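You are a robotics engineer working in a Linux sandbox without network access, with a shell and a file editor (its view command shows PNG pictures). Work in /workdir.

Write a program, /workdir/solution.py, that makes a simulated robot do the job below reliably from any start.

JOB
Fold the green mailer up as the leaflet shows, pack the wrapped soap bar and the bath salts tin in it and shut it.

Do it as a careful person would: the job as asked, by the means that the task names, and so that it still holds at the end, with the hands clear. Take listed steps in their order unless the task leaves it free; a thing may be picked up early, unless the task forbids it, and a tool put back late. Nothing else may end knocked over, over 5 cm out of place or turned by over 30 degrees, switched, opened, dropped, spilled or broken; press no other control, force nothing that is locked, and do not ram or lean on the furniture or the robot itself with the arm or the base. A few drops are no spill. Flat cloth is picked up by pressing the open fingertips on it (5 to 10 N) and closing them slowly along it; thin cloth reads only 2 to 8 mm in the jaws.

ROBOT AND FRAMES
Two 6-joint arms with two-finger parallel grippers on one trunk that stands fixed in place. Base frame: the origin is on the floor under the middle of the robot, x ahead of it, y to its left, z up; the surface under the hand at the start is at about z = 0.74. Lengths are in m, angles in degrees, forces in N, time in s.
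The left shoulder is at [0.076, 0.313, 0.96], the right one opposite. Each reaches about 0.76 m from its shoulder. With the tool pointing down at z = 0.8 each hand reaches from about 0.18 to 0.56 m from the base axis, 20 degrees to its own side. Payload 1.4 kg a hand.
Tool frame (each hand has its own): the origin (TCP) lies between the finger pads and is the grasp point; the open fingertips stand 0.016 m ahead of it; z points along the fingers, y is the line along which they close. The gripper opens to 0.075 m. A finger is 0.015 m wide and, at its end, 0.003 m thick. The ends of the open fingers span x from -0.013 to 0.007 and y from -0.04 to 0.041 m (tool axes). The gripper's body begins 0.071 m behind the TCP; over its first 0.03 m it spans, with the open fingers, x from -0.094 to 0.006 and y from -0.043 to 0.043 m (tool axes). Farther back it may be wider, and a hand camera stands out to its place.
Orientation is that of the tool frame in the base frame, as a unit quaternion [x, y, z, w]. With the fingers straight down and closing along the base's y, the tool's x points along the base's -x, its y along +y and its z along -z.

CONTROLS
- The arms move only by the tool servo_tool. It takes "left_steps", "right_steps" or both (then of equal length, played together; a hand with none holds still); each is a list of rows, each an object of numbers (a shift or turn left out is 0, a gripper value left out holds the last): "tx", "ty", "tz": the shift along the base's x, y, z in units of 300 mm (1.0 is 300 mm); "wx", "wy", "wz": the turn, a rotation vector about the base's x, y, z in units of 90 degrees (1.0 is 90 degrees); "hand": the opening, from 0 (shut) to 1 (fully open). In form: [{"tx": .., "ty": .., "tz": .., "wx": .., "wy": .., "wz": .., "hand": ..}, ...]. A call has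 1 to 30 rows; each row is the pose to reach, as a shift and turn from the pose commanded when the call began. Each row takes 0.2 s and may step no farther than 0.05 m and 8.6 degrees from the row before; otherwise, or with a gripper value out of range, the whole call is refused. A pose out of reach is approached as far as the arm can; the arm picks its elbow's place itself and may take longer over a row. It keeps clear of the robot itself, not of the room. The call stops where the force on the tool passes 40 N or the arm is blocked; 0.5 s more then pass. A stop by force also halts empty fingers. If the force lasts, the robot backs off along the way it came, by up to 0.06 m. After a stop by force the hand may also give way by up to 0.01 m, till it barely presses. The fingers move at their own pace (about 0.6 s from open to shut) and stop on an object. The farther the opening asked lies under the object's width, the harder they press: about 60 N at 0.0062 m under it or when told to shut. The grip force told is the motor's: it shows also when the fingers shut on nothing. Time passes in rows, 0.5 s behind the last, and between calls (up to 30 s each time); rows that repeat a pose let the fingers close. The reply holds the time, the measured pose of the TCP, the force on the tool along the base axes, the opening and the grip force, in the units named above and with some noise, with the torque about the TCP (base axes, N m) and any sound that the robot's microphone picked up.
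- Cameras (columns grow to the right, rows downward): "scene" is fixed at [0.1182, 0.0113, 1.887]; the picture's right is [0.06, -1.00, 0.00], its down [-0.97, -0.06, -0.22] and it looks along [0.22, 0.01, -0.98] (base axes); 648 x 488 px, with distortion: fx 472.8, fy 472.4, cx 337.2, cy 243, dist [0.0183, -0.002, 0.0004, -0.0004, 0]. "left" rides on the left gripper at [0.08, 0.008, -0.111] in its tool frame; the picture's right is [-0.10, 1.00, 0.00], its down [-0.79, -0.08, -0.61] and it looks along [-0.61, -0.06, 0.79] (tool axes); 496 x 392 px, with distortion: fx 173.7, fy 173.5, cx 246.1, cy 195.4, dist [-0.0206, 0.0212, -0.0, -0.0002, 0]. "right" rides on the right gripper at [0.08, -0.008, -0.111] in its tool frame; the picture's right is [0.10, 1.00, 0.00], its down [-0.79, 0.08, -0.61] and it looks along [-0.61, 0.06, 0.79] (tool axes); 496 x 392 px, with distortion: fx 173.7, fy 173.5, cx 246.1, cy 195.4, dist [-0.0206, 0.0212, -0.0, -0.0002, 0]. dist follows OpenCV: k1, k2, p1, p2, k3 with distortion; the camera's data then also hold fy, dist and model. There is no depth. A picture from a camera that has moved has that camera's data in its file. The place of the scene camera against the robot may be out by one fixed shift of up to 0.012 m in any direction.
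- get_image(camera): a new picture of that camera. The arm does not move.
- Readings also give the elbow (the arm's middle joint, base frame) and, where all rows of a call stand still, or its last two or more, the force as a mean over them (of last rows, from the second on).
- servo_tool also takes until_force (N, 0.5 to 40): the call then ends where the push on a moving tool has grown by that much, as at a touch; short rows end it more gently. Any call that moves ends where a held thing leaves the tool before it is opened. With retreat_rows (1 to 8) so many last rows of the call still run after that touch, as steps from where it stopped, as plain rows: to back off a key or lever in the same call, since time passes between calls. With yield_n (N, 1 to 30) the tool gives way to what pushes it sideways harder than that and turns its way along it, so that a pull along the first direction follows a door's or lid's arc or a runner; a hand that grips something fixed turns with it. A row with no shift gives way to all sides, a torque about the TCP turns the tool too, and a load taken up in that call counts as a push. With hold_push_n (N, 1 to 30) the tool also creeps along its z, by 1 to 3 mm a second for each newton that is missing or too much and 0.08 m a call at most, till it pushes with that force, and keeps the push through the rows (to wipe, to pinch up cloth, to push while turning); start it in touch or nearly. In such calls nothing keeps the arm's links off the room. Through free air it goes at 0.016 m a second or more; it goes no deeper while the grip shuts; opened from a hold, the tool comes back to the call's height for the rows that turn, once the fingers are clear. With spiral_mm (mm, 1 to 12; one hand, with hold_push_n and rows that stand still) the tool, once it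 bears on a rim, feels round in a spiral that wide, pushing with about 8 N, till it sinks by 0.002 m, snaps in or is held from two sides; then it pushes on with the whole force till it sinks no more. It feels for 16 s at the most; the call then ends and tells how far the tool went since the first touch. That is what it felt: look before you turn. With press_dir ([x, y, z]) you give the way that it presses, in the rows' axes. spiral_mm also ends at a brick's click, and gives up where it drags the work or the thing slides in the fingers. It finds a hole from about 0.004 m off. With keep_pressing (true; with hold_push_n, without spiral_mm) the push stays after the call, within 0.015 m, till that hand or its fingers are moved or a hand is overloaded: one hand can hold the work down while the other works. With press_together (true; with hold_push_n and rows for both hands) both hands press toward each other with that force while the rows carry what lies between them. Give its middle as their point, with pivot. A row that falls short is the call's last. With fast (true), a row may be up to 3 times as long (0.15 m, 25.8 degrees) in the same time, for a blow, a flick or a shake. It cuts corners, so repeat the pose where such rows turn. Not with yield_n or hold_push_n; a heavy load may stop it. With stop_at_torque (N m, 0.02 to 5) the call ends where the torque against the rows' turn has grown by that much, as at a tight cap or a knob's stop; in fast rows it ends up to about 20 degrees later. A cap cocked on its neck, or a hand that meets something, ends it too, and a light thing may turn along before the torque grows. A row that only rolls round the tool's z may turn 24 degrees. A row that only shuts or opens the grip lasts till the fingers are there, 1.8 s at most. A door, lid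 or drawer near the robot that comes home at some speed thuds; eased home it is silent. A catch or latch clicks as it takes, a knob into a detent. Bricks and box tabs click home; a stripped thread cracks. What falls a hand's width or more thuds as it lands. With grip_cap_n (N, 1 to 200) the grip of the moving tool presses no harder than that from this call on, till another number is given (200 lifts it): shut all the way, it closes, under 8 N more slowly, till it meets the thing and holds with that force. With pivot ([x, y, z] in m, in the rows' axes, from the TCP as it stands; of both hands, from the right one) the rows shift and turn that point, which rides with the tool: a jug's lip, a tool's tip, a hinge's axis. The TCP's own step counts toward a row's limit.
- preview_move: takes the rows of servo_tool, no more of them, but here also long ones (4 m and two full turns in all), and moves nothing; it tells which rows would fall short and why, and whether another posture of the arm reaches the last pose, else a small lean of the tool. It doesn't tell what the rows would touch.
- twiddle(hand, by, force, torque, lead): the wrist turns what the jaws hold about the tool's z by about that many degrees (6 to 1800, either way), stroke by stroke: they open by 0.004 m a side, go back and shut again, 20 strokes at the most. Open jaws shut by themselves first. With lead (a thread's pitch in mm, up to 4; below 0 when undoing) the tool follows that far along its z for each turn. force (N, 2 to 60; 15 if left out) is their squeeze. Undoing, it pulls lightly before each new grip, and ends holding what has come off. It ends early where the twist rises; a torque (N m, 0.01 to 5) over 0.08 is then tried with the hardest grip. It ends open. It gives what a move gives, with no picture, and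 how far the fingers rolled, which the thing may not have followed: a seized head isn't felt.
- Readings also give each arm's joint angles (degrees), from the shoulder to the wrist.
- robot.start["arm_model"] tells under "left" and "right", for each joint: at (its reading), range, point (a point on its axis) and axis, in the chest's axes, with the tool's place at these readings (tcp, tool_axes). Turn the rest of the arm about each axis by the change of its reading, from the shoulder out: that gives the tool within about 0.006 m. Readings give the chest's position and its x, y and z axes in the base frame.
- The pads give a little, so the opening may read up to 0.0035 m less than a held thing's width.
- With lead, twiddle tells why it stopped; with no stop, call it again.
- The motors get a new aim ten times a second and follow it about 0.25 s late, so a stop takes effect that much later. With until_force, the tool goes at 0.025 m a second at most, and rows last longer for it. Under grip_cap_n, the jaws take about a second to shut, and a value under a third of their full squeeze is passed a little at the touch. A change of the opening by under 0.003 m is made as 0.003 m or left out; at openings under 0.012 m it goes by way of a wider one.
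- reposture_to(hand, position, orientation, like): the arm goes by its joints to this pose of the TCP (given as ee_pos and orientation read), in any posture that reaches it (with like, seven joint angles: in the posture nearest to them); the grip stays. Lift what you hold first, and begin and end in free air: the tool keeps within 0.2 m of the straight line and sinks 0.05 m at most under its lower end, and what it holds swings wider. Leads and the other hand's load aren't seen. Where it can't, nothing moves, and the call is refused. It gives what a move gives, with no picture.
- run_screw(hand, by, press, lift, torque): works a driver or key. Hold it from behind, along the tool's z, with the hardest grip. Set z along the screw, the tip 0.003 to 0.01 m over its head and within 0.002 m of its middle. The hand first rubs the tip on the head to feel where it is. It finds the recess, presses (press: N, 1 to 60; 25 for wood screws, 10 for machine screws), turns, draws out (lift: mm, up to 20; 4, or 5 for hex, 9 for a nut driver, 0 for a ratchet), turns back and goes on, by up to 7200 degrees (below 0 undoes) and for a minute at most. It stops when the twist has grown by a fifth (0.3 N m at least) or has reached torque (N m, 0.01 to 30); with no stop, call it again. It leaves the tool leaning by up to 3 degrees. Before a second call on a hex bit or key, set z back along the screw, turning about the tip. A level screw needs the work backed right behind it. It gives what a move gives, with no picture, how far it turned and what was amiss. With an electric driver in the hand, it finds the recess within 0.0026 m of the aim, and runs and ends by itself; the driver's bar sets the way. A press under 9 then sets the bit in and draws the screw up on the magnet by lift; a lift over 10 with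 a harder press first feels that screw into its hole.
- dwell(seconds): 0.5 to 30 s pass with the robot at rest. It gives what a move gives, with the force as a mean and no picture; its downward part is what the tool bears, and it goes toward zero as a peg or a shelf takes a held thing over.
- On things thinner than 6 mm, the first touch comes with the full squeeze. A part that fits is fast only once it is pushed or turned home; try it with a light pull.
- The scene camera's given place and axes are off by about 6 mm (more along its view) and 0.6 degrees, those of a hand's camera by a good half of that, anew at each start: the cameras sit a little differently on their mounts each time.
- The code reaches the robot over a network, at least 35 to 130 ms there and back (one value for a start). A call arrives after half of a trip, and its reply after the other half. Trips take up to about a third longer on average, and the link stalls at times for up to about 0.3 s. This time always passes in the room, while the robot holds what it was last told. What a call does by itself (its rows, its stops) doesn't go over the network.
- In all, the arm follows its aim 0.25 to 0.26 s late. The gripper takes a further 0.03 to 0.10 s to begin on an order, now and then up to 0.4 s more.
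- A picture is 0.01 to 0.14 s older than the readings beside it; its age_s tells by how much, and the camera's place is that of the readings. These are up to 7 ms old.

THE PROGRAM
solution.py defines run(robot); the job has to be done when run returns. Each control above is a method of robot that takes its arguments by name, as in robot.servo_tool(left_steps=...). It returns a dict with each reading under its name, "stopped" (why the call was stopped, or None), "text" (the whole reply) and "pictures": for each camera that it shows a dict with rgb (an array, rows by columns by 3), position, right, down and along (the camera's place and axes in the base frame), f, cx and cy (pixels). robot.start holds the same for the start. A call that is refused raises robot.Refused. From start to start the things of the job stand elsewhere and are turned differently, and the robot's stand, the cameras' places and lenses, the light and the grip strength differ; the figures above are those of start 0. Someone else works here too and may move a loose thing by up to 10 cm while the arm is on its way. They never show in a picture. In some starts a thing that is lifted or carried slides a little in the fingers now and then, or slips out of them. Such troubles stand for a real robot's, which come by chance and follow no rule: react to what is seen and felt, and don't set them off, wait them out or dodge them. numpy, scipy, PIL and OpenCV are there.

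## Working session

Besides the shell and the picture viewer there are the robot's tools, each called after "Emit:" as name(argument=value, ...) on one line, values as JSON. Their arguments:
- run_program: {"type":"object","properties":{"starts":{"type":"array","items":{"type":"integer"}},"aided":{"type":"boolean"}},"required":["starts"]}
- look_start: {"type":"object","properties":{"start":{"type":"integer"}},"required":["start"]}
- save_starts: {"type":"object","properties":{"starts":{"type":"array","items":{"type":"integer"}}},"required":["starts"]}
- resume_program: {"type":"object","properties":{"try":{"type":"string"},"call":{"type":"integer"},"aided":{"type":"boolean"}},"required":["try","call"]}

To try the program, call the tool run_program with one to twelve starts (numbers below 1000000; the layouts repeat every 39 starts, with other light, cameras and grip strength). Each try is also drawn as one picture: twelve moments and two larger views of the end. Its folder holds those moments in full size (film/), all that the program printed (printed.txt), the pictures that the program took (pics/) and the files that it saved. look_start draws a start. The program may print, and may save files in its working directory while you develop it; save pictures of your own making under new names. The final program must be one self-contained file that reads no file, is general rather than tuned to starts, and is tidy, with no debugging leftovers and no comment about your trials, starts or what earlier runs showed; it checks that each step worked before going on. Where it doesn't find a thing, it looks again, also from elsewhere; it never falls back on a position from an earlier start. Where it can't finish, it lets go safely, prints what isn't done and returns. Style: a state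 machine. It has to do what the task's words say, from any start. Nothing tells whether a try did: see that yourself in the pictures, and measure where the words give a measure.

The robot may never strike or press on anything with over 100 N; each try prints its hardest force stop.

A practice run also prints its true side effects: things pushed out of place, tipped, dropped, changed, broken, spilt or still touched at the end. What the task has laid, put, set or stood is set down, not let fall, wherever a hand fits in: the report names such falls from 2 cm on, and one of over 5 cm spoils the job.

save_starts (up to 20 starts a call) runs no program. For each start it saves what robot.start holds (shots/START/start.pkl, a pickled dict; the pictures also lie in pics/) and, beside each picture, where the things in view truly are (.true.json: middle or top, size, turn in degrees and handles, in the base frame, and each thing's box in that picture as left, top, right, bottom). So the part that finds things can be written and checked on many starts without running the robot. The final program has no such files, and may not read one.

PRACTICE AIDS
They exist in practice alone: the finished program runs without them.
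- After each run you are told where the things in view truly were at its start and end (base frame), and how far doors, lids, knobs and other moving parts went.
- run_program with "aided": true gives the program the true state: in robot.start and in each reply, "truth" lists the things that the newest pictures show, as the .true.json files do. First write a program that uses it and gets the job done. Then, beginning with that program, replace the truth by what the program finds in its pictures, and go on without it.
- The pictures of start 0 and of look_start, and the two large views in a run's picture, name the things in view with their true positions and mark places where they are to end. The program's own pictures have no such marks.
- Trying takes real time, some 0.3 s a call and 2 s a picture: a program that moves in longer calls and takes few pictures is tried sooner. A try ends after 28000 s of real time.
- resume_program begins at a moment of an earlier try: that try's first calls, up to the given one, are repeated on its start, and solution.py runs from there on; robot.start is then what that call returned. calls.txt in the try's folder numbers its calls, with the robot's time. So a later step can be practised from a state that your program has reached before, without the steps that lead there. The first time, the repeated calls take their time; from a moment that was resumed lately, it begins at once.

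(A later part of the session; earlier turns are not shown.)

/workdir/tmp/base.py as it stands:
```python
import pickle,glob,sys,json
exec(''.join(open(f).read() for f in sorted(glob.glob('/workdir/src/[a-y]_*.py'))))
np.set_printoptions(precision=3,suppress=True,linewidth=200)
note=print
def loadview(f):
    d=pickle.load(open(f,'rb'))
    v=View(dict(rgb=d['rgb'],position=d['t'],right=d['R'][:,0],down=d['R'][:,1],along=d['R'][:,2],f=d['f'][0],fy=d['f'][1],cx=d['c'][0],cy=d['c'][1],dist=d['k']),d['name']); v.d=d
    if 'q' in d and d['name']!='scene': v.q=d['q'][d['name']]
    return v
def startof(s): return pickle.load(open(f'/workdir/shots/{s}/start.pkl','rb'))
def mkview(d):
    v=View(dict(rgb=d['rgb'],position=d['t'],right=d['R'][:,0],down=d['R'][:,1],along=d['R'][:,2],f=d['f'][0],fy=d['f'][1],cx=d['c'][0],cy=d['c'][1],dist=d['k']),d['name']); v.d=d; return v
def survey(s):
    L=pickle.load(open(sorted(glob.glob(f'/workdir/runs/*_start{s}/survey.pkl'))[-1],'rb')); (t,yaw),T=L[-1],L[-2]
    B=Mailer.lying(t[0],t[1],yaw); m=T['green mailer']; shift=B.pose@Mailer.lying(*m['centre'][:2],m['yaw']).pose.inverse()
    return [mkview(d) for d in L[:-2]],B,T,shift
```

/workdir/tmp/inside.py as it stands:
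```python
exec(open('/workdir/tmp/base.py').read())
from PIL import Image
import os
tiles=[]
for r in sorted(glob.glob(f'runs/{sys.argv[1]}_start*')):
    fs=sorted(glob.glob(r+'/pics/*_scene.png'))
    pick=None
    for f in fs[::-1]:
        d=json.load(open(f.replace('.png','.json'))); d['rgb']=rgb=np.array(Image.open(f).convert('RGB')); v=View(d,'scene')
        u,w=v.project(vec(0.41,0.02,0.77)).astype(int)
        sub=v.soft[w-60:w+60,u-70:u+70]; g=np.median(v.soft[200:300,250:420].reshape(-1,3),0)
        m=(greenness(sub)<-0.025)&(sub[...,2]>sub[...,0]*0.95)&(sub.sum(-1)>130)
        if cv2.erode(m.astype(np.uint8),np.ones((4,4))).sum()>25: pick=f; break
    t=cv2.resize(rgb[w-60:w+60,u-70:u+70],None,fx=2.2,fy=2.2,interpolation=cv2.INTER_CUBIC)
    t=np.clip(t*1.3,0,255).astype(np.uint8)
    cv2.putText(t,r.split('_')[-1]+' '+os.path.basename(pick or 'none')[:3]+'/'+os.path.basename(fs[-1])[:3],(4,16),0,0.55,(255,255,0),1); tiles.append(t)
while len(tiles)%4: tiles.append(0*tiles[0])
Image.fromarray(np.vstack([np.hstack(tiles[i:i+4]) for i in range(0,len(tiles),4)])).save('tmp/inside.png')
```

Emit:
run_program(starts=[93,94,95,96,97,99,101,103,105,109], aided=false)

```text
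start 93: the program ran to its end; ended at 1407 s after 643 calls; force stops 1, the hardest at 40 N; side effects: none; picture: runs/154_start93/film.png
truly, at the start (base frame, m): green mailer middle [0.369, -0.01, 0.741], turned -110.0 degrees; wrapped soap bar middle [0.403, 0.287, 0.749], turned -102.0 degrees; green mailer inside top [0.373, -0.011, 0.742], turned -110.0 degrees; bath salts tin middle [0.455, -0.285, 0.749], turned 154.0 degrees; green mailer right inner wall middle [0.303, -0.186, 0.741], turned to 0.0 degrees (shut 90.0, open 0.0); green mailer right wall top middle [0.315, -0.155, 0.741], turned to 0.0 degrees (shut 90.0, open 0.0); green mailer right outer wall middle [0.326, -0.124, 0.741], turned to -0.0 degrees (shut 90.0, open 0.0); green mailer right back ear middle [0.409, -0.146, 0.741], turned to 0.0 degrees (shut 90.0, open 0.0); green mailer left inner wall middle [0.434, 0.166, 0.741], turned to 0.0 degrees (shut 90.0, open 0.0); green mailer left front ear middle [0.328, 0.126, 0.741], turned to -0.0 degrees (shut 90.0, open 0.0); green mailer right lid wing middle [0.495, -0.17, 0.741], turned to 0.0 degrees (shut 90.0, open 0.0); green mailer right front ear middle [0.249, -0.086, 0.741], turned to -0.0 degrees (shut 90.0, open 0.0); green mailer left wall top middle [0.423, 0.136, 0.741], turned to 0.0 degrees (shut 90.0, open 0.0)
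truly, at the end (base frame, m): green mailer middle [0.427, 0.023, 0.741], turned -86.0 degrees; wrapped soap bar middle [0.413, 0.048, 0.751], turned -175.0 degrees; green mailer left lid wing middle [0.416, 0.103, 0.814], turned to 94.8 degrees (shut 90.0, open 0.0); green mailer left wall top middle [0.421, 0.112, 0.803], turned to 89.2 degrees (shut 90.0, open 0.0); green mailer left outer wall middle [0.421, 0.114, 0.772], turned to 89.6 degrees (shut 90.0, open 0.0); green mailer right lid wing middle [0.428, -0.058, 0.814], turned to 94.4 degrees (shut 90.0, open 0.0); green mailer right wall top middle [0.434, -0.065, 0.803], turned to 88.6 degrees (shut 90.0, open 0.0); green mailer tuck flap middle [0.363, 0.019, 0.854], turned to 50.8 degrees (shut 90.0, open 0.0); green mailer right outer wall middle [0.434, -0.067, 0.772], turned to 89.6 degrees (shut 90.0, open 0.0); green mailer lid middle [0.436, 0.024, 0.833], turned to 56.0 degrees (shut 90.0, open 0.0); green mailer front wall middle [0.372, 0.019, 0.772], turned to 90.9 degrees (shut 90.0, open 0.0); leaflet middle [0.7, -0.384, 0.873], turned -82.0 degrees; green mailer back wall middle [0.482, 0.027, 0.772], turned to 91.2 degrees (shut 90.0, open 0.0)
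truly, parts that move: green mailer right inner wall turns from 90 (shut) to 0 (open) degrees: 0 at the start, -0.1 to 106.6 on the way, 90.8 at the end; green mailer right wall top turns from 90 (shut) to 0 (open) degrees: 0 at the start, -0.6 to 101.2 on the way, 88.6 at the end; green mailer right outer wall turns from 90 (shut) to 0 (open) degrees: -0 at the start, -0.1 to 90.4 on the way, 89.6 at the end; green mailer right back ear turns from 90 (shut) to 0 (open) degrees: 0 at the start, -80.8 to 150 on the way, 89.5 at the end; green mailer left inner wall turns from 90 (shut) to 0 (open) degrees: 0 at the start, 0 to 107.3 on the way, 90.1 at the end; green mailer left front ear turns from 90 (shut) to 0 (open) degrees: -0 at the start, -32.3 to 160.6 on the way, 89.5 at the end; green mailer right lid wing turns from 90 (shut) to 0 (open) degrees: 0 at the start, -0.4 to 160.3 on the way, 94.4 at the end; green mailer right front ear turns from 90 (shut) to 0 (open) degrees: -0 at the start, -32.3 to 168.5 on the way, 89.5 at the end
Not done: shut the lid (it did not work in several tries).

start 94: the program ran to its end; ended at 1437 s after 707 calls; force stops 1, the hardest at 40 N; side effects: none; picture: runs/154_start94/film.png
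truly, at the start (base frame, m): green mailer middle [0.368, 0.128, 0.741], turned -95.0 degrees; wrapped soap bar middle [0.587, 0.254, 0.751], turned 46.0 degrees; green mailer inside top [0.372, 0.127, 0.742], turned -95.0 degrees; bath salts tin middle [0.537, -0.257, 0.749], turned 69.0 degrees; green mailer right inner wall middle [0.351, -0.06, 0.741], turned to -0.0 degrees (shut 90.0, open 0.0); green mailer right wall top middle [0.354, -0.027, 0.741], turned to -0.0 degrees (shut 90.0, open 0.0); green mailer right outer wall middle [0.357, 0.006, 0.741], turned to -0.0 degrees (shut 90.0, open 0.0); green mailer right front ear middle [0.273, 0.023, 0.741], turned to -0.0 degrees (shut 90.0, open 0.0); green mailer right back ear middle [0.443, 0.007, 0.741], turned to -0.0 degrees (shut 90.0, open 0.0); green mailer front wall middle [0.282, 0.135, 0.741], turned to 0.0 degrees (shut 90.0, open 0.0); green mailer right lid wing middle [0.532, 0.007, 0.741], turned to 0.0 degrees (shut 90.0, open 0.0); green mailer back wall middle [0.455, 0.12, 0.741], turned to -0.0 degrees (shut 90.0, open 0.0); green mailer left inner wall middle [0.385, 0.315, 0.741], turned to 0.0 degrees (shut 90.0, open 0.0); green mailer lid middle [0.54, 0.112, 0.741], turned to -0.0 degrees (shut 90.0, open 0.0); green mailer left wall top middle [0.382, 0.282, 0.741], turned to 0.0 degrees (shut 90.0, open 0.0); green mailer left front ear middle [0.293, 0.248, 0.741], turned to -0.0 degrees (shut 90.0, open 0.0)
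truly, at the end (base frame, m): green mailer middle [0.387, 0.027, 0.741], turned -86.0 degrees; green mailer left wall top middle [0.38, 0.115, 0.803], turned to 89.4 degrees (shut 90.0, open 0.0); green mailer left outer wall middle [0.38, 0.118, 0.772], turned to 89.6 degrees (shut 90.0, open 0.0); green mailer left inner wall middle [0.38, 0.113, 0.773], turned to 90.3 degrees (shut 90.0, open 0.0); green mailer right wall top middle [0.393, -0.062, 0.803], turned to 89.1 degrees (shut 90.0, open 0.0); green mailer right outer wall middle [0.393, -0.064, 0.772], turned to 89.6 degrees (shut 90.0, open 0.0); green mailer lid middle [0.387, 0.027, 0.801], turned to 91.5 degrees (shut 90.0, open 0.0); green mailer front wall middle [0.33, 0.023, 0.772], turned to 89.4 degrees (shut 90.0, open 0.0); green mailer back wall middle [0.442, 0.031, 0.772], turned to 90.7 degrees (shut 90.0, open 0.0)
truly, parts that move: green mailer right inner wall turns from 90 (shut) to 0 (open) degrees: -0 at the start, -0 to 107.9 on the way, 90.2 at the end; green mailer right wall top turns from 90 (shut) to 0 (open) degrees: -0 at the start, -0.7 to 101.5 on the way, 89.1 at the end; green mailer right outer wall turns from 90 (shut) to 0 (open) degrees: -0 at the start, -0.1 to 90.5 on the way, 89.6 at the end; green mailer right front ear turns from 90 (shut) to 0 (open) degrees: -0 at the start, -29.5 to 165.7 on the way, 89.5 at the end; green mailer right back ear turns from 90 (shut) to 0 (open) degrees: -0 at the start, -80.4 to 151.3 on the way, 89.5 at the end; green mailer front wall turns from 90 (shut) to 0 (open) degrees: 0 at the start, 0 to 150.7 on the way, 89.4 at the end; green mailer right lid wing turns from 90 (shut) to 0 (open) degrees: 0 at the start, -3.8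 to 158.9 on the way, 93.6 at the end; green mailer back wall turns from 90 (shut) to 0 (open) degrees: -0 at the start, -0.1 to 164.2 on the way, 90.7 at the end
Done: the mailer is folded, packed and shut.

start 95: the program ran to its end; ended at 1115 s after 540 calls; force stops 1, the hardest at 40 N; side effects: none; picture: runs/154_start95/film.png
truly, at the start (base frame, m): green mailer middle [0.36, 0.052, 0.741], turned -53.0 degrees; wrapped soap bar middle [0.572, 0.207, 0.751], turned 84.0 degrees; green mailer inside top [0.363, 0.054, 0.742], turned -53.0 degrees; bath salts tin middle [0.404, -0.291, 0.749], turned -59.0 degrees; green mailer left inner wall middle [0.246, 0.202, 0.741], turned to 0.0 degrees (shut 90.0, open 0.0); green mailer left lid wing middle [0.435, 0.241, 0.741], turned to 0.0 degrees (shut 90.0, open 0.0); green mailer left wall top middle [0.266, 0.175, 0.741], turned to 0.0 degrees (shut 90.0, open 0.0); green mailer left back ear middle [0.36, 0.193, 0.741], turned to 0.0 degrees (shut 90.0, open 0.0); leaflet middle [0.687, -0.421, 0.873], turned -75.0 degrees; green mailer left outer wall middle [0.286, 0.149, 0.741], turned to -0.0 degrees (shut 90.0, open 0.0); green mailer left front ear middle [0.223, 0.09, 0.741], turned to -0.0 degrees (shut 90.0, open 0.0)
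truly, at the end (base frame, m): green mailer left wall top middle [0.411, 0.094, 0.803], turned to 88.9 degrees (shut 90.0, open 0.0); green mailer left outer wall middle [0.412, 0.097, 0.772], turned to 89.6 degrees (shut 90.0, open 0.0); green mailer left lid wing middle [0.411, 0.089, 0.778], turned to 89.1 degrees (shut 90.0, open 0.0); green mailer left inner wall middle [0.411, 0.092, 0.773], turned to 90.4 degrees (shut 90.0, open 0.0); green mailer right wall top middle [0.401, -0.083, 0.803], turned to 90.7 degrees (shut 90.0, open 0.0); green mailer right outer wall middle [0.401, -0.085, 0.772], turned to 89.6 degrees (shut 90.0, open 0.0); green mailer right inner wall middle [0.401, -0.08, 0.772], turned to 88.6 degrees (shut 90.0, open 0.0); green mailer front wall middle [0.35, 0.009, 0.772], turned to 89.4 degrees (shut 90.0, open 0.0); green mailer tuck flap middle [0.352, 0.009, 0.771], turned to 88.1 degrees (shut 90.0, open 0.0); green mailer lid middle [0.407, 0.006, 0.801], turned to 91.5 degrees (shut 90.0, open 0.0); leaflet middle [0.687, -0.421, 0.873], turned -75.0 degrees
truly, parts that move: green mailer left inner wall turns from 90 (shut) to 0 (open) degrees: 0 at the start, 0 to 108.1 on the way, 90.4 at the end; green mailer left lid wing turns from 90 (shut) to 0 (open) degrees: 0 at the start, 0 to 165.5 on the way, 89.1 at the end; green mailer left wall top turns from 90 (shut) to 0 (open) degrees: 0 at the start, -0.8 to 101.6 on the way, 88.9 at the end; green mailer left back ear turns from 90 (shut) to 0 (open) degrees: 0 at the start, -78.9 to 148.6 on the way, 89.5 at the end; green mailer left outer wall turns from 90 (shut) to 0 (open) degrees: -0 at the start, -0.1 to 90.4 on the way, 89.6 at the end; green mailer left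 front ear turns from 90 (shut) to 0 (open) degrees: -0 at the start, -27.8 to 161 on the way, 89.5 at the end; green mailer right front ear turns from 90 (shut) to 0 (open) degrees: -0 at the start, -27.8 to 172 on the way, 89.5 at the end; green mailer back wall turns from 90 (shut) to 0 (open) degrees: -0 at the start, -0 to 163.7 on the way, 90.7 at the end
Done: the mailer is folded, packed and shut.

start 96: the program ran to its end; ended at 1414 s after 712 calls; force stops 0; side effects: none; picture: runs/154_start96/film.png
truly, at the start (base frame, m): green mailer middle [0.409, 0.067, 0.741], turned -116.0 degrees; wrapped soap bar middle [0.622, 0.148, 0.75], turned -145.0 degrees; green mailer inside top [0.412, 0.065, 0.742], turned -116.0 degrees; bath salts tin middle [0.495, -0.351, 0.749], turned -133.0 degrees; green mailer right inner wall middle [0.328, -0.103, 0.741], turned to 0.0 degrees (shut 90.0, open 0.0); green mailer front wall middle [0.331, 0.104, 0.741], turned to 0.0 degrees (shut 90.0, open 0.0); green mailer right wall top middle [0.342, -0.073, 0.741], turned to -0.0 degrees (shut 90.0, open 0.0); green mailer right outer wall middle [0.356, -0.043, 0.741], turned to -0.0 degrees (shut 90.0, open 0.0); green mailer left front ear middle [0.381, 0.206, 0.741], turned to -0.0 degrees (shut 90.0, open 0.0); green mailer right front ear middle [0.283, 0.001, 0.741], turned to -0.0 degrees (shut 90.0, open 0.0); green mailer right back ear middle [0.437, -0.072, 0.741], turned to 0.0 degrees (shut 90.0, open 0.0); green mailer left outer wall middle [0.461, 0.177, 0.741], turned to 0.0 degrees (shut 90.0, open 0.0); green mailer left wall top middle [0.476, 0.207, 0.741], turned to 0.0 degrees (shut 90.0, open 0.0); green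 mailer back wall middle [0.487, 0.029, 0.741], turned to -0.0 degrees (shut 90.0, open 0.0); green mailer right lid wing middle [0.52, -0.104, 0.741], turned to 0.0 degrees (shut 90.0, open 0.0); green mailer left inner wall middle [0.49, 0.236, 0.741], turned to 0.0 degrees (shut 90.0, open 0.0)
truly, at the end (base frame, m): green mailer left wall top middle [0.407, 0.114, 0.803], turned to 88.3 degrees (shut 90.0, open 0.0); green mailer left outer wall middle [0.407, 0.116, 0.772], turned to 89.6 degrees (shut 90.0, open 0.0); green mailer left inner wall middle [0.407, 0.111, 0.773], turned to 91.4 degrees (shut 90.0, open 0.0); green mailer right wall top middle [0.411, -0.064, 0.803], turned to 93.2 degrees (shut 90.0, open 0.0); green mailer right outer wall middle [0.411, -0.066, 0.772], turned to 89.6 degrees (shut 90.0, open 0.0); green mailer right inner wall middle [0.411, -0.061, 0.772], turned to 86.1 degrees (shut 90.0, open 0.0); green mailer front wall middle [0.353, 0.024, 0.772], turned to 89.4 degrees (shut 90.0, open 0.0); green mailer lid middle [0.409, 0.025, 0.801], turned to 91.5 degrees (shut 90.0, open 0.0)
truly, parts that move: green mailer right inner wall turns from 90 (shut) to 0 (open) degrees: 0 at the start, 0 to 108.3 on the way, 86.1 at the end; green mailer front wall turns from 90 (shut) to 0 (open) degrees: 0 at the start, 0 to 150.5 on the way, 89.4 at the end; green mailer right wall top turns from 90 (shut) to 0 (open) degrees: -0 at the start, -0.4 to 101.6 on the way, 93.2 at the end; green mailer right outer wall turns from 90 (shut) to 0 (open) degrees: -0 at the start, -0.1 to 90.4 on the way, 89.6 at the end; green mailer left front ear turns from 90 (shut) to 0 (open) degrees: -0 at the start, -28.7 to 171.1 on the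 way, 89.5 at the end; green mailer right front ear turns from 90 (shut) to 0 (open) degrees: -0 at the start, -28.7 to 165.3 on the way, 89.5 at the end; green mailer right back ear turns from 90 (shut) to 0 (open) degrees: 0 at the start, -79.6 to 147.7 on the way, 89.5 at the end; green mailer left outer wall turns from 90 (shut) to 0 (open) degrees: 0 at the start, -0.1 to 90.4 on the way, 89.6 at the end
Done: the mailer is folded, packed and shut.

start 97: the program ran to its end; ended at 1144 s after 528 calls; force stops 0; side effects: none; picture: runs/154_start97/film.png
truly, at the start (base frame, m): green mailer middle [0.264, 0.1, 0.741], turned -78.0 degrees; wrapped soap bar middle [0.597, 0.202, 0.749], turned 145.0 degrees; green mailer inside top [0.268, 0.101, 0.742], turned -78.0 degrees; bath salts tin middle [0.433, -0.178, 0.749], turned 145.0 degrees; green mailer right wall top middle [0.298, -0.051, 0.741], turned to 0.0 degrees (shut 90.0, open 0.0); green mailer right outer wall middle [0.29, -0.019, 0.741], turned to -0.0 degrees (shut 90.0, open 0.0); green mailer right inner wall middle [0.305, -0.083, 0.741], turned to 0.0 degrees (shut 90.0, open 0.0); green mailer right front ear middle [0.205, -0.028, 0.741], turned to -0.0 degrees (shut 90.0, open 0.0); green mailer right back ear middle [0.372, 0.008, 0.741], turned to 0.0 degrees (shut 90.0, open 0.0); green mailer front wall middle [0.18, 0.082, 0.741], turned to 0.0 degrees (shut 90.0, open 0.0); green mailer back wall middle [0.349, 0.119, 0.741], turned to -0.0 degrees (shut 90.0, open 0.0); green mailer right lid wing middle [0.457, 0.034, 0.741], turned to 0.0 degrees (shut 90.0, open 0.0); green mailer lid middle [0.433, 0.137, 0.741], turned to -0.0 degrees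 (shut 90.0, open 0.0); green mailer left front ear middle [0.157, 0.193, 0.741], turned to -0.0 degrees (shut 90.0, open 0.0); green mailer left outer wall middle [0.238, 0.22, 0.741], turned to -0.0 degrees (shut 90.0, open 0.0); green mailer left back ear middle [0.324, 0.229, 0.741], turned to 0.0 degrees (shut 90.0, open 0.0)
truly, at the end (base frame, m): green mailer middle [0.403, 0.013, 0.741], turned -89.0 degrees; green mailer left wall top middle [0.402, 0.102, 0.803], turned to 89.2 degrees (shut 90.0, open 0.0); green mailer left outer wall middle [0.402, 0.104, 0.772], turned to 89.6 degrees (shut 90.0, open 0.0); green mailer left inner wall middle [0.402, 0.099, 0.773], turned to 90.6 degrees (shut 90.0, open 0.0); green mailer right wall top middle [0.405, -0.076, 0.803], turned to 89.9 degrees (shut 90.0, open 0.0); green mailer right outer wall middle [0.405, -0.078, 0.772], turned to 89.6 degrees (shut 90.0, open 0.0); green mailer front wall middle [0.347, 0.012, 0.772], turned to 89.4 degrees (shut 90.0, open 0.0); green mailer tuck flap middle [0.349, 0.012, 0.771], turned to 88.1 degrees (shut 90.0, open 0.0); green mailer lid middle [0.404, 0.013, 0.801], turned to 91.5 degrees (shut 90.0, open 0.0); leaflet middle [0.663, -0.255, 0.873], turned -86.0 degrees; green mailer back wall middle [0.459, 0.014, 0.772], turned to 90.7 degrees (shut 90.0, open 0.0)
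truly, parts that move: green mailer right wall top turns from 90 (shut) to 0 (open) degrees: 0 at the start, -0.3 to 91.9 on the way, 89.9 at the end; green mailer right outer wall turns from 90 (shut) to 0 (open) degrees: -0 at the start, -0.1 to 90.4 on the way, 89.6 at the end; green mailer right inner wall turns from 90 (shut) to 0 (open) degrees: 0 at the start, -0.1 to 107.9 on the way, 89.5 at the end; green mailer right front ear turns from 90 (shut) to 0 (open) degrees: -0 at the start, -31.7 to 160.9 on the way, 89.5 at the end; green mailer right back ear turns from 90 (shut) to 0 (open) degrees: 0 at the start, -81.6 to 148.7 on the way, 89.5 at the end; green mailer front wall turns from 90 (shut) to 0 (open) degrees: 0 at the start, 0 to 151.1 on the way, 89.4 at the end; green mailer back wall turns from 90 (shut) to 0 (open) degrees: -0 at the start, -0.1 to 164.7 on the way, 90.7 at the end; green mailer right lid wing turns from 90 (shut) to 0 (open) degrees: 0 at the start, 0 to 157.8 on the way, 93.2 at the end
Done: the mailer is folded, packed and shut.

start 99: the program ran to its end; ended at 1162 s after 606 calls; force stops 1, the hardest at 40 N; side effects: none; picture: runs/154_start99/film.png
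truly, at the start (base frame, m): green mailer middle [0.468, 0.078, 0.741], turned -105.0 degrees; wrapped soap bar middle [0.634, 0.203, 0.749], turned -14.0 degrees; green mailer inside top [0.472, 0.077, 0.742], turned -105.0 degrees; bath salts tin middle [0.556, -0.197, 0.749], turned 159.0 degrees; green mailer left front ear middle [0.415, 0.21, 0.741], turned to -0.0 degrees (shut 90.0, open 0.0); green mailer left inner wall middle [0.517, 0.26, 0.741], turned to -0.0 degrees (shut 90.0, open 0.0); green mailer left wall top middle [0.509, 0.228, 0.741], turned to -0.0 degrees (shut 90.0, open 0.0); green mailer right inner wall middle [0.42, -0.104, 0.741], turned to -0.0 degrees (shut 90.0, open 0.0); green mailer left outer wall middle [0.5, 0.196, 0.741], turned to 0.0 degrees (shut 90.0, open 0.0)
truly, at the end (base frame, m): green mailer middle [0.369, -0.008, 0.741], turned -97.0 degrees; wrapped soap bar middle [0.527, 0.461, 0.749], turned 4.0 degrees; green mailer inside top [0.373, -0.008, 0.742], turned -97.0 degrees; bath salts tin middle [0.374, -0.479, 0.749], turned 165.0 degrees; green mailer right wall top middle [0.352, -0.136, 0.792], turned to 38.1 degrees (shut 90.0, open 0.0); green mailer left inner wall middle [0.393, 0.179, 0.742], turned to -0.0 degrees (shut 90.0, open 0.0); green mailer right inner wall middle [0.356, -0.107, 0.804], turned to 71.8 degrees (shut 90.0, open 0.0); green mailer left wall top middle [0.389, 0.146, 0.742], turned to -0.1 degrees (shut 90.0, open 0.0); green mailer right lid wing middle [0.456, -0.126, 0.846], turned to 0.0 degrees (shut 90.0, open 0.0); green mailer right outer wall middle [0.355, -0.117, 0.765], turned to 51.6 degrees (shut 90.0, open 0.0); green mailer left front ear middle [0.35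, 0.085, 0.77], turned to 87.6 degrees (shut 90.0, open 0.0); green mailer right front ear middle [0.327, -0.092, 0.77], turned to 89.5 degrees (shut 90.0, open 0.0); green mailer left outer wall middle [0.385, 0.113, 0.741], turned to 0.5 degrees (shut 90.0, open 0.0); green mailer right back ear middle [0.394, -0.102, 0.774], turned to 86.7 degrees (shut 90.0, open 0.0); green mailer left lid wing middle [0.478, 0.084, 0.85], turned to 17.2 degrees (shut 90.0, open 0.0); green mailer left back ear middle [0.418, 0.077, 0.774], turned to 86.7 degrees (shut 90.0, open 0.0)
truly, parts that move: green mailer left front ear turns from 90 (shut) to 0 (open) degrees: -0 at the start, -54.7 to 162.6 on the way, 87.6 at the end; green mailer left inner wall turns from 90 (shut) to 0 (open) degrees: -0 at the start, -0 to 0.1 on the way, -0 at the end; green mailer left wall top turns from 90 (shut) to 0 (open) degrees: -0 at the start, -0.1 to -0 on the way, -0.1 at the end; green mailer right inner wall turns from 90 (shut) to 0 (open) degrees: -0 at the start, -0 to 124.4 on the way, 71.8 at the end; green mailer left outer wall turns from 90 (shut) to 0 (open) degrees: 0 at the start, 0 to 0.5 on the way, 0.5 at the end; green mailer front wall turns from 90 (shut) to 0 (open) degrees: 0 at the start, 0 to 157.9 on the way, 91.4 at the end; green mailer right wall top turns from 90 (shut) to 0 (open) degrees: -0 at the start, -0.5 to 71.7 on the way, 38.1 at the end; green mailer left back ear turns from 90 (shut) to 0 (open) degrees: -0 at the start, -14.6 to 152.2 on the way, 86.7 at the end
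Not done: roll the right wall in, lift the left flap, roll the left wall in, fold the tuck flap, bend the left wing, fold the left wing, bend the right wing, fold the right wing, pack the soap, pack the tin, crease the lid, shut the lid (it did not work in several tries).

start 101: the program ran to its end; ended at 1118 s after 547 calls; force stops 1, the hardest at 40 N; side effects: none; picture: runs/154_start101/film.png
truly, at the start (base frame, m): green mailer middle [0.386, 0.018, 0.741], turned -56.0 degrees; wrapped soap bar middle [0.417, 0.292, 0.749], turned 95.0 degrees; green mailer inside top [0.389, 0.02, 0.742], turned -56.0 degrees; bath salts tin middle [0.485, -0.245, 0.749], turned -1.0 degrees; green mailer left outer wall middle [0.317, 0.118, 0.741], turned to -0.0 degrees (shut 90.0, open 0.0); green mailer left wall top middle [0.298, 0.146, 0.741], turned to 0.0 degrees (shut 90.0, open 0.0); green mailer right front ear middle [0.379, -0.124, 0.741], turned to -0.0 degrees (shut 90.0, open 0.0); green mailer left inner wall middle [0.279, 0.173, 0.741], turned to 0.0 degrees (shut 90.0, open 0.0); green mailer left front ear middle [0.251, 0.063, 0.741], turned to -0.0 degrees (shut 90.0, open 0.0); green mailer left back ear middle [0.392, 0.159, 0.741], turned to 0.0 degrees (shut 90.0, open 0.0); green mailer right outer wall middle [0.454, -0.083, 0.741], turned to -0.0 degrees (shut 90.0, open 0.0); green mailer right wall top middle [0.473, -0.11, 0.741], turned to 0.0 degrees (shut 90.0, open 0.0); green mailer right inner wall middle [0.492, -0.137, 0.741], turned to 0.0 degrees (shut 90.0, open 0.0); green mailer front wall middle [0.314, -0.031, 0.741], turned to 0.0 degrees (shut 90.0, open 0.0); green mailer back wall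 middle [0.457, 0.067, 0.741], turned to -0.0 degrees (shut 90.0, open 0.0); green mailer left lid wing middle [0.469, 0.203, 0.741], turned to 0.0 degrees (shut 90.0, open 0.0)
truly, at the end (base frame, m): green mailer left wall top middle [0.389, 0.105, 0.803], turned to 91.2 degrees (shut 90.0, open 0.0); green mailer left outer wall middle [0.389, 0.108, 0.772], turned to 89.6 degrees (shut 90.0, open 0.0); green mailer left inner wall middle [0.389, 0.103, 0.772], turned to 88.6 degrees (shut 90.0, open 0.0); green mailer right wall top middle [0.408, -0.071, 0.803], turned to 91.9 degrees (shut 90.0, open 0.0); green mailer right outer wall middle [0.409, -0.073, 0.772], turned to 89.6 degrees (shut 90.0, open 0.0); green mailer right inner wall middle [0.408, -0.068, 0.772], turned to 87.8 degrees (shut 90.0, open 0.0); green mailer lid middle [0.399, 0.017, 0.801], turned to 91.5 degrees (shut 90.0, open 0.0); green mailer front wall middle [0.343, 0.011, 0.772], turned to 89.4 degrees (shut 90.0, open 0.0); leaflet middle [0.687, -0.246, 0.873], turned -86.0 degrees
truly, parts that move: green mailer left outer wall turns from 90 (shut) to 0 (open) degrees: -0 at the start, -0.1 to 90.4 on the way, 89.6 at the end; green mailer left wall top turns from 90 (shut) to 0 (open) degrees: 0 at the start, -0.5 to 101.3 on the way, 91.2 at the end; green mailer right front ear turns from 90 (shut) to 0 (open) degrees: -0 at the start, -21.2 to 161.7 on the way, 89.5 at the end; green mailer left inner wall turns from 90 (shut) to 0 (open) degrees: 0 at the start, 0 to 106.4 on the way, 88.6 at the end; green mailer left front ear turns from 90 (shut) to 0 (open) degrees: -0 at the start, -21.2 to 164 on the way, 89.5 at the end; green mailer left back ear turns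 from 90 (shut) to 0 (open) degrees: 0 at the start, -76.7 to 153 on the way, 89.5 at the end; green mailer right outer wall turns from 90 (shut) to 0 (open) degrees: -0 at the start, -0.1 to 90.4 on the way, 89.6 at the end; green mailer right wall top turns from 90 (shut) to 0 (open) degrees: 0 at the start, -0.5 to 101.3 on the way, 91.9 at the end
Done: the mailer is folded, packed and shut.

start 103: the program ran to its end; ended at 1109 s after 530 calls; force stops 1, the hardest at 40 N; side effects: none; picture: runs/154_start103/film.png
truly, at the start (base frame, m): green mailer middle [0.399, -0.019, 0.741], turned -70.0 degrees; wrapped soap bar middle [0.592, 0.227, 0.749], turned 13.0 degrees; green mailer inside top [0.403, -0.018, 0.742], turned -70.0 degrees; bath salts tin middle [0.544, -0.242, 0.749], turned -177.0 degrees; green mailer right front ear middle [0.358, -0.155, 0.741], turned to -0.0 degrees (shut 90.0, open 0.0); green mailer left inner wall middle [0.335, 0.158, 0.741], turned to 0.0 degrees (shut 90.0, open 0.0); green mailer right inner wall middle [0.463, -0.196, 0.741], turned to 0.0 degrees (shut 90.0, open 0.0); green mailer right wall top middle [0.452, -0.165, 0.741], turned to 0.0 degrees (shut 90.0, open 0.0); green mailer left wall top middle [0.346, 0.127, 0.741], turned to 0.0 degrees (shut 90.0, open 0.0); green mailer right outer wall middle [0.441, -0.134, 0.741], turned to -0.0 degrees (shut 90.0, open 0.0)
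truly, at the end (base frame, m): green mailer right wall top middle [0.398, -0.086, 0.803], turned to 93.1 degrees (shut 90.0, open 0.0); green mailer left wall top middle [0.391, 0.091, 0.803], turned to 89.8 degrees (shut 90.0, open 0.0); green mailer right outer wall middle [0.399, -0.089, 0.772], turned to 89.6 degrees (shut 90.0, open 0.0); green mailer left outer wall middle [0.391, 0.093, 0.772], turned to 89.6 degrees (shut 90.0, open 0.0); green mailer right inner wall middle [0.398, -0.084, 0.772], turned to 86.3 degrees (shut 90.0, open 0.0); green mailer left inner wall middle [0.391, 0.088, 0.773], turned to 90.0 degrees (shut 90.0, open 0.0); green mailer front wall middle [0.339, 0.0, 0.772], turned to 89.4 degrees (shut 90.0, open 0.0); green mailer tuck flap middle [0.341, 0.0, 0.771], turned to 88.1 degrees (shut 90.0, open 0.0); green mailer lid middle [0.395, 0.002, 0.801], turned to 91.5 degrees (shut 90.0, open 0.0); green mailer back wall middle [0.45, 0.005, 0.772], turned to 90.7 degrees (shut 90.0, open 0.0)
truly, parts that move: green mailer right front ear turns from 90 (shut) to 0 (open) degrees: -0 at the start, -26.8 to 163.6 on the way, 89.5 at the end; green mailer left inner wall turns from 90 (shut) to 0 (open) degrees: 0 at the start, 0 to 108.1 on the way, 90 at the end; green mailer right inner wall turns from 90 (shut) to 0 (open) degrees: 0 at the start, 0 to 108.1 on the way, 86.3 at the end; green mailer right wall top turns from 90 (shut) to 0 (open) degrees: 0 at the start, -0.9 to 101.3 on the way, 93.1 at the end; green mailer left wall top turns from 90 (shut) to 0 (open) degrees: 0 at the start, -0.8 to 101.3 on the way, 89.8 at the end; green mailer right outer wall turns from 90 (shut) to 0 (open) degrees: -0 at the start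, -0.1 to 90.4 on the way, 89.6 at the end; green mailer left outer wall turns from 90 (shut) to 0 (open) degrees: -0 at the start, -0.1 to 90.4 on the way, 89.6 at the end; green mailer left back ear turns from 90 (shut) to 0 (open) degrees: 0 at the start, -81.3 to 150.7 on the way, 89.5 at the end
Done: the mailer is folded, packed and shut.

start 105: the program ran to its end; ended at 1257 s after 621 calls; force stops 1, the hardest at 40 N; side effects: none; picture: runs/154_start105/film.png
truly, at the start (base frame, m): green mailer middle [0.319, -0.024, 0.741], turned -103.0 degrees; wrapped soap bar middle [0.546, 0.152, 0.749], turned 128.0 degrees; green mailer inside top [0.323, -0.025, 0.742], turned -103.0 degrees; bath salts tin middle [0.487, -0.415, 0.749], turned 4.0 degrees; green mailer right back ear middle [0.375, -0.154, 0.741], turned to 0.0 degrees (shut 90.0, open 0.0); green mailer right wall top middle [0.283, -0.175, 0.741], turned to 0.0 degrees (shut 90.0, open 0.0); green mailer right inner wall middle [0.275, -0.207, 0.741], turned to 0.0 degrees (shut 90.0, open 0.0); green mailer right outer wall middle [0.29, -0.143, 0.741], turned to -0.0 degrees (shut 90.0, open 0.0); green mailer right lid wing middle [0.463, -0.167, 0.741], turned to 0.0 degrees (shut 90.0, open 0.0); green mailer back wall middle [0.403, -0.044, 0.741], turned to -0.0 degrees (shut 90.0, open 0.0); green mailer right front ear middle [0.209, -0.114, 0.741], turned to -0.0 degrees (shut 90.0, open 0.0); green mailer lid middle [0.487, -0.064, 0.741], turned to -0.0 degrees (shut 90.0, open 0.0); green mailer front wall middle [0.234, -0.004, 0.741], turned to 0.0 degrees (shut 90.0, open 0.0); green mailer tuck flap middle [0.567, -0.083, 0.741], turned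 to -0.0 degrees (shut 90.0, open 0.0); green mailer left back ear middle [0.428, 0.066, 0.741], turned to 0.0 degrees (shut 90.0, open 0.0); green mailer left lid wing middle [0.513, 0.038, 0.741], turned to 0.0 degrees (shut 90.0, open 0.0)
truly, at the end (base frame, m): green mailer left wall top middle [0.387, 0.123, 0.803], turned to 87.8 degrees (shut 90.0, open 0.0); green mailer left outer wall middle [0.386, 0.125, 0.772], turned to 89.6 degrees (shut 90.0, open 0.0); green mailer left inner wall middle [0.387, 0.12, 0.773], turned to 91.9 degrees (shut 90.0, open 0.0); green mailer right wall top middle [0.425, -0.05, 0.803], turned to 92.1 degrees (shut 90.0, open 0.0); green mailer right outer wall middle [0.426, -0.052, 0.772], turned to 89.6 degrees (shut 90.0, open 0.0); green mailer right inner wall middle [0.424, -0.047, 0.772], turned to 87.2 degrees (shut 90.0, open 0.0); green mailer lid middle [0.406, 0.036, 0.801], turned to 91.5 degrees (shut 90.0, open 0.0); green mailer front wall middle [0.351, 0.024, 0.772], turned to 89.4 degrees (shut 90.0, open 0.0); green mailer back wall middle [0.46, 0.048, 0.772], turned to 90.7 degrees (shut 90.0, open 0.0)
truly, parts that move: green mailer right back ear turns from 90 (shut) to 0 (open) degrees: 0 at the start, -75.7 to 153.5 on the way, 89.5 at the end; green mailer right wall top turns from 90 (shut) to 0 (open) degrees: 0 at the start, -0.8 to 101.4 on the way, 92.1 at the end; green mailer right inner wall turns from 90 (shut) to 0 (open) degrees: 0 at the start, 0 to 108.1 on the way, 87.2 at the end; green mailer right outer wall turns from 90 (shut) to 0 (open) degrees: -0 at the start, -0.1 to 90.4 on the way, 89.6 at the end; green mailer right lid wing turns from 90 (shut) to 0 (open)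 degrees: 0 at the start, 0 to 157.8 on the way, 92.8 at the end; green mailer back wall turns from 90 (shut) to 0 (open) degrees: -0 at the start, -0.1 to 162.6 on the way, 90.7 at the end; green mailer right front ear turns from 90 (shut) to 0 (open) degrees: -0 at the start, -23.2 to 159.9 on the way, 89.5 at the end; green mailer lid turns from 90 (shut) to 0 (open) degrees: -0 at the start, -67.5 to 91.5 on the way, 91.5 at the end
Done: the mailer is folded, packed and shut.

start 109: the program ran to its end; ended at 1174 s after 544 calls; force stops 0; side effects: none; picture: runs/154_start109/film.png
truly, at the start (base frame, m): green mailer middle [0.464, 0.068, 0.741], turned -102.0 degrees; wrapped soap bar middle [0.444, 0.356, 0.749], turned -81.0 degrees; green mailer inside top [0.468, 0.067, 0.742], turned -102.0 degrees; bath salts tin middle [0.59, -0.28, 0.749], turned 82.0 degrees; green mailer front wall middle [0.379, 0.086, 0.741], turned to 0.0 degrees (shut 90.0, open 0.0); green mailer left front ear middle [0.404, 0.196, 0.741], turned to -0.0 degrees (shut 90.0, open 0.0); green mailer right front ear middle [0.357, -0.025, 0.741], turned to -0.0 degrees (shut 90.0, open 0.0); green mailer left outer wall middle [0.489, 0.187, 0.741], turned to -0.0 degrees (shut 90.0, open 0.0); green mailer left wall top middle [0.496, 0.22, 0.741], turned to 0.0 degrees (shut 90.0, open 0.0); green mailer right outer wall middle [0.439, -0.051, 0.741], turned to -0.0 degrees (shut 90.0, open 0.0); green mailer left inner wall middle [0.503, 0.252, 0.741], turned to 0.0 degrees (shut 90.0, open 0.0); green mailer right wall top middle [0.432, -0.084, 0.741], turned to 0.0 degrees (shut 90.0, open 0.0); green mailer back wall middle [0.549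, 0.05, 0.741], turned to -0.0 degrees (shut 90.0, open 0.0); green mailer left back ear middle [0.571, 0.161, 0.741], turned to 0.0 degrees (shut 90.0, open 0.0); green mailer right inner wall middle [0.425, -0.116, 0.741], turned to 0.0 degrees (shut 90.0, open 0.0); green mailer right back ear middle [0.524, -0.06, 0.741], turned to 0.0 degrees (shut 90.0, open 0.0)
truly, at the end (base frame, m): green mailer left wall top middle [0.362, 0.115, 0.803], turned to 88.1 degrees (shut 90.0, open 0.0); green mailer left outer wall middle [0.362, 0.117, 0.772], turned to 89.6 degrees (shut 90.0, open 0.0); green mailer left inner wall middle [0.363, 0.112, 0.773], turned to 91.7 degrees (shut 90.0, open 0.0); green mailer right wall top middle [0.388, -0.061, 0.803], turned to 88.0 degrees (shut 90.0, open 0.0); green mailer right outer wall middle [0.389, -0.063, 0.772], turned to 89.6 degrees (shut 90.0, open 0.0); green mailer right inner wall middle [0.388, -0.058, 0.773], turned to 91.4 degrees (shut 90.0, open 0.0); green mailer lid middle [0.376, 0.027, 0.801], turned to 91.5 degrees (shut 90.0, open 0.0); green mailer front wall middle [0.32, 0.019, 0.772], turned to 89.4 degrees (shut 90.0, open 0.0); green mailer back wall middle [0.43, 0.035, 0.772], turned to 90.7 degrees (shut 90.0, open 0.0)
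truly, parts that move: green mailer front wall turns from 90 (shut) to 0 (open) degrees: 0 at the start, 0 to 151.1 on the way, 89.4 at the end; green mailer left front ear turns from 90 (shut) to 0 (open) degrees: -0 at the start, -31.4 to 161.8 on the way, 89.5 at the end; green mailer right front ear turns from 90 (shut) to 0 (open) degrees: -0 at the start, -31.4 to 167.3 on the way, 89.5 at the end; green mailer left outer wall turns from 90 (shut) to 0 (open) degrees: -0 at the start, -2.3 to 90.4 on the way, 89.6 at the end; green mailer left wall top turns from 90 (shut) to 0 (open) degrees: 0 at the start, -0.5 to 101.6 on the way, 88.1 at the end; green mailer right outer wall turns from 90 (shut) to 0 (open) degrees: -0 at the start, -0.1 to 90.4 on the way, 89.6 at the end; green mailer left inner wall turns from 90 (shut) to 0 (open) degrees: 0 at the start, 0 to 107.3 on the way, 91.7 at the end; green mailer right wall top turns from 90 (shut) to 0 (open) degrees: 0 at the start, -0.7 to 101.4 on the way, 88 at the end
Done: the mailer is folded, packed and shut.
```

```bash
cd /workdir && OMP_NUM_THREADS=1 python3 tmp/inside.py 154
```

```text
(no output)
```

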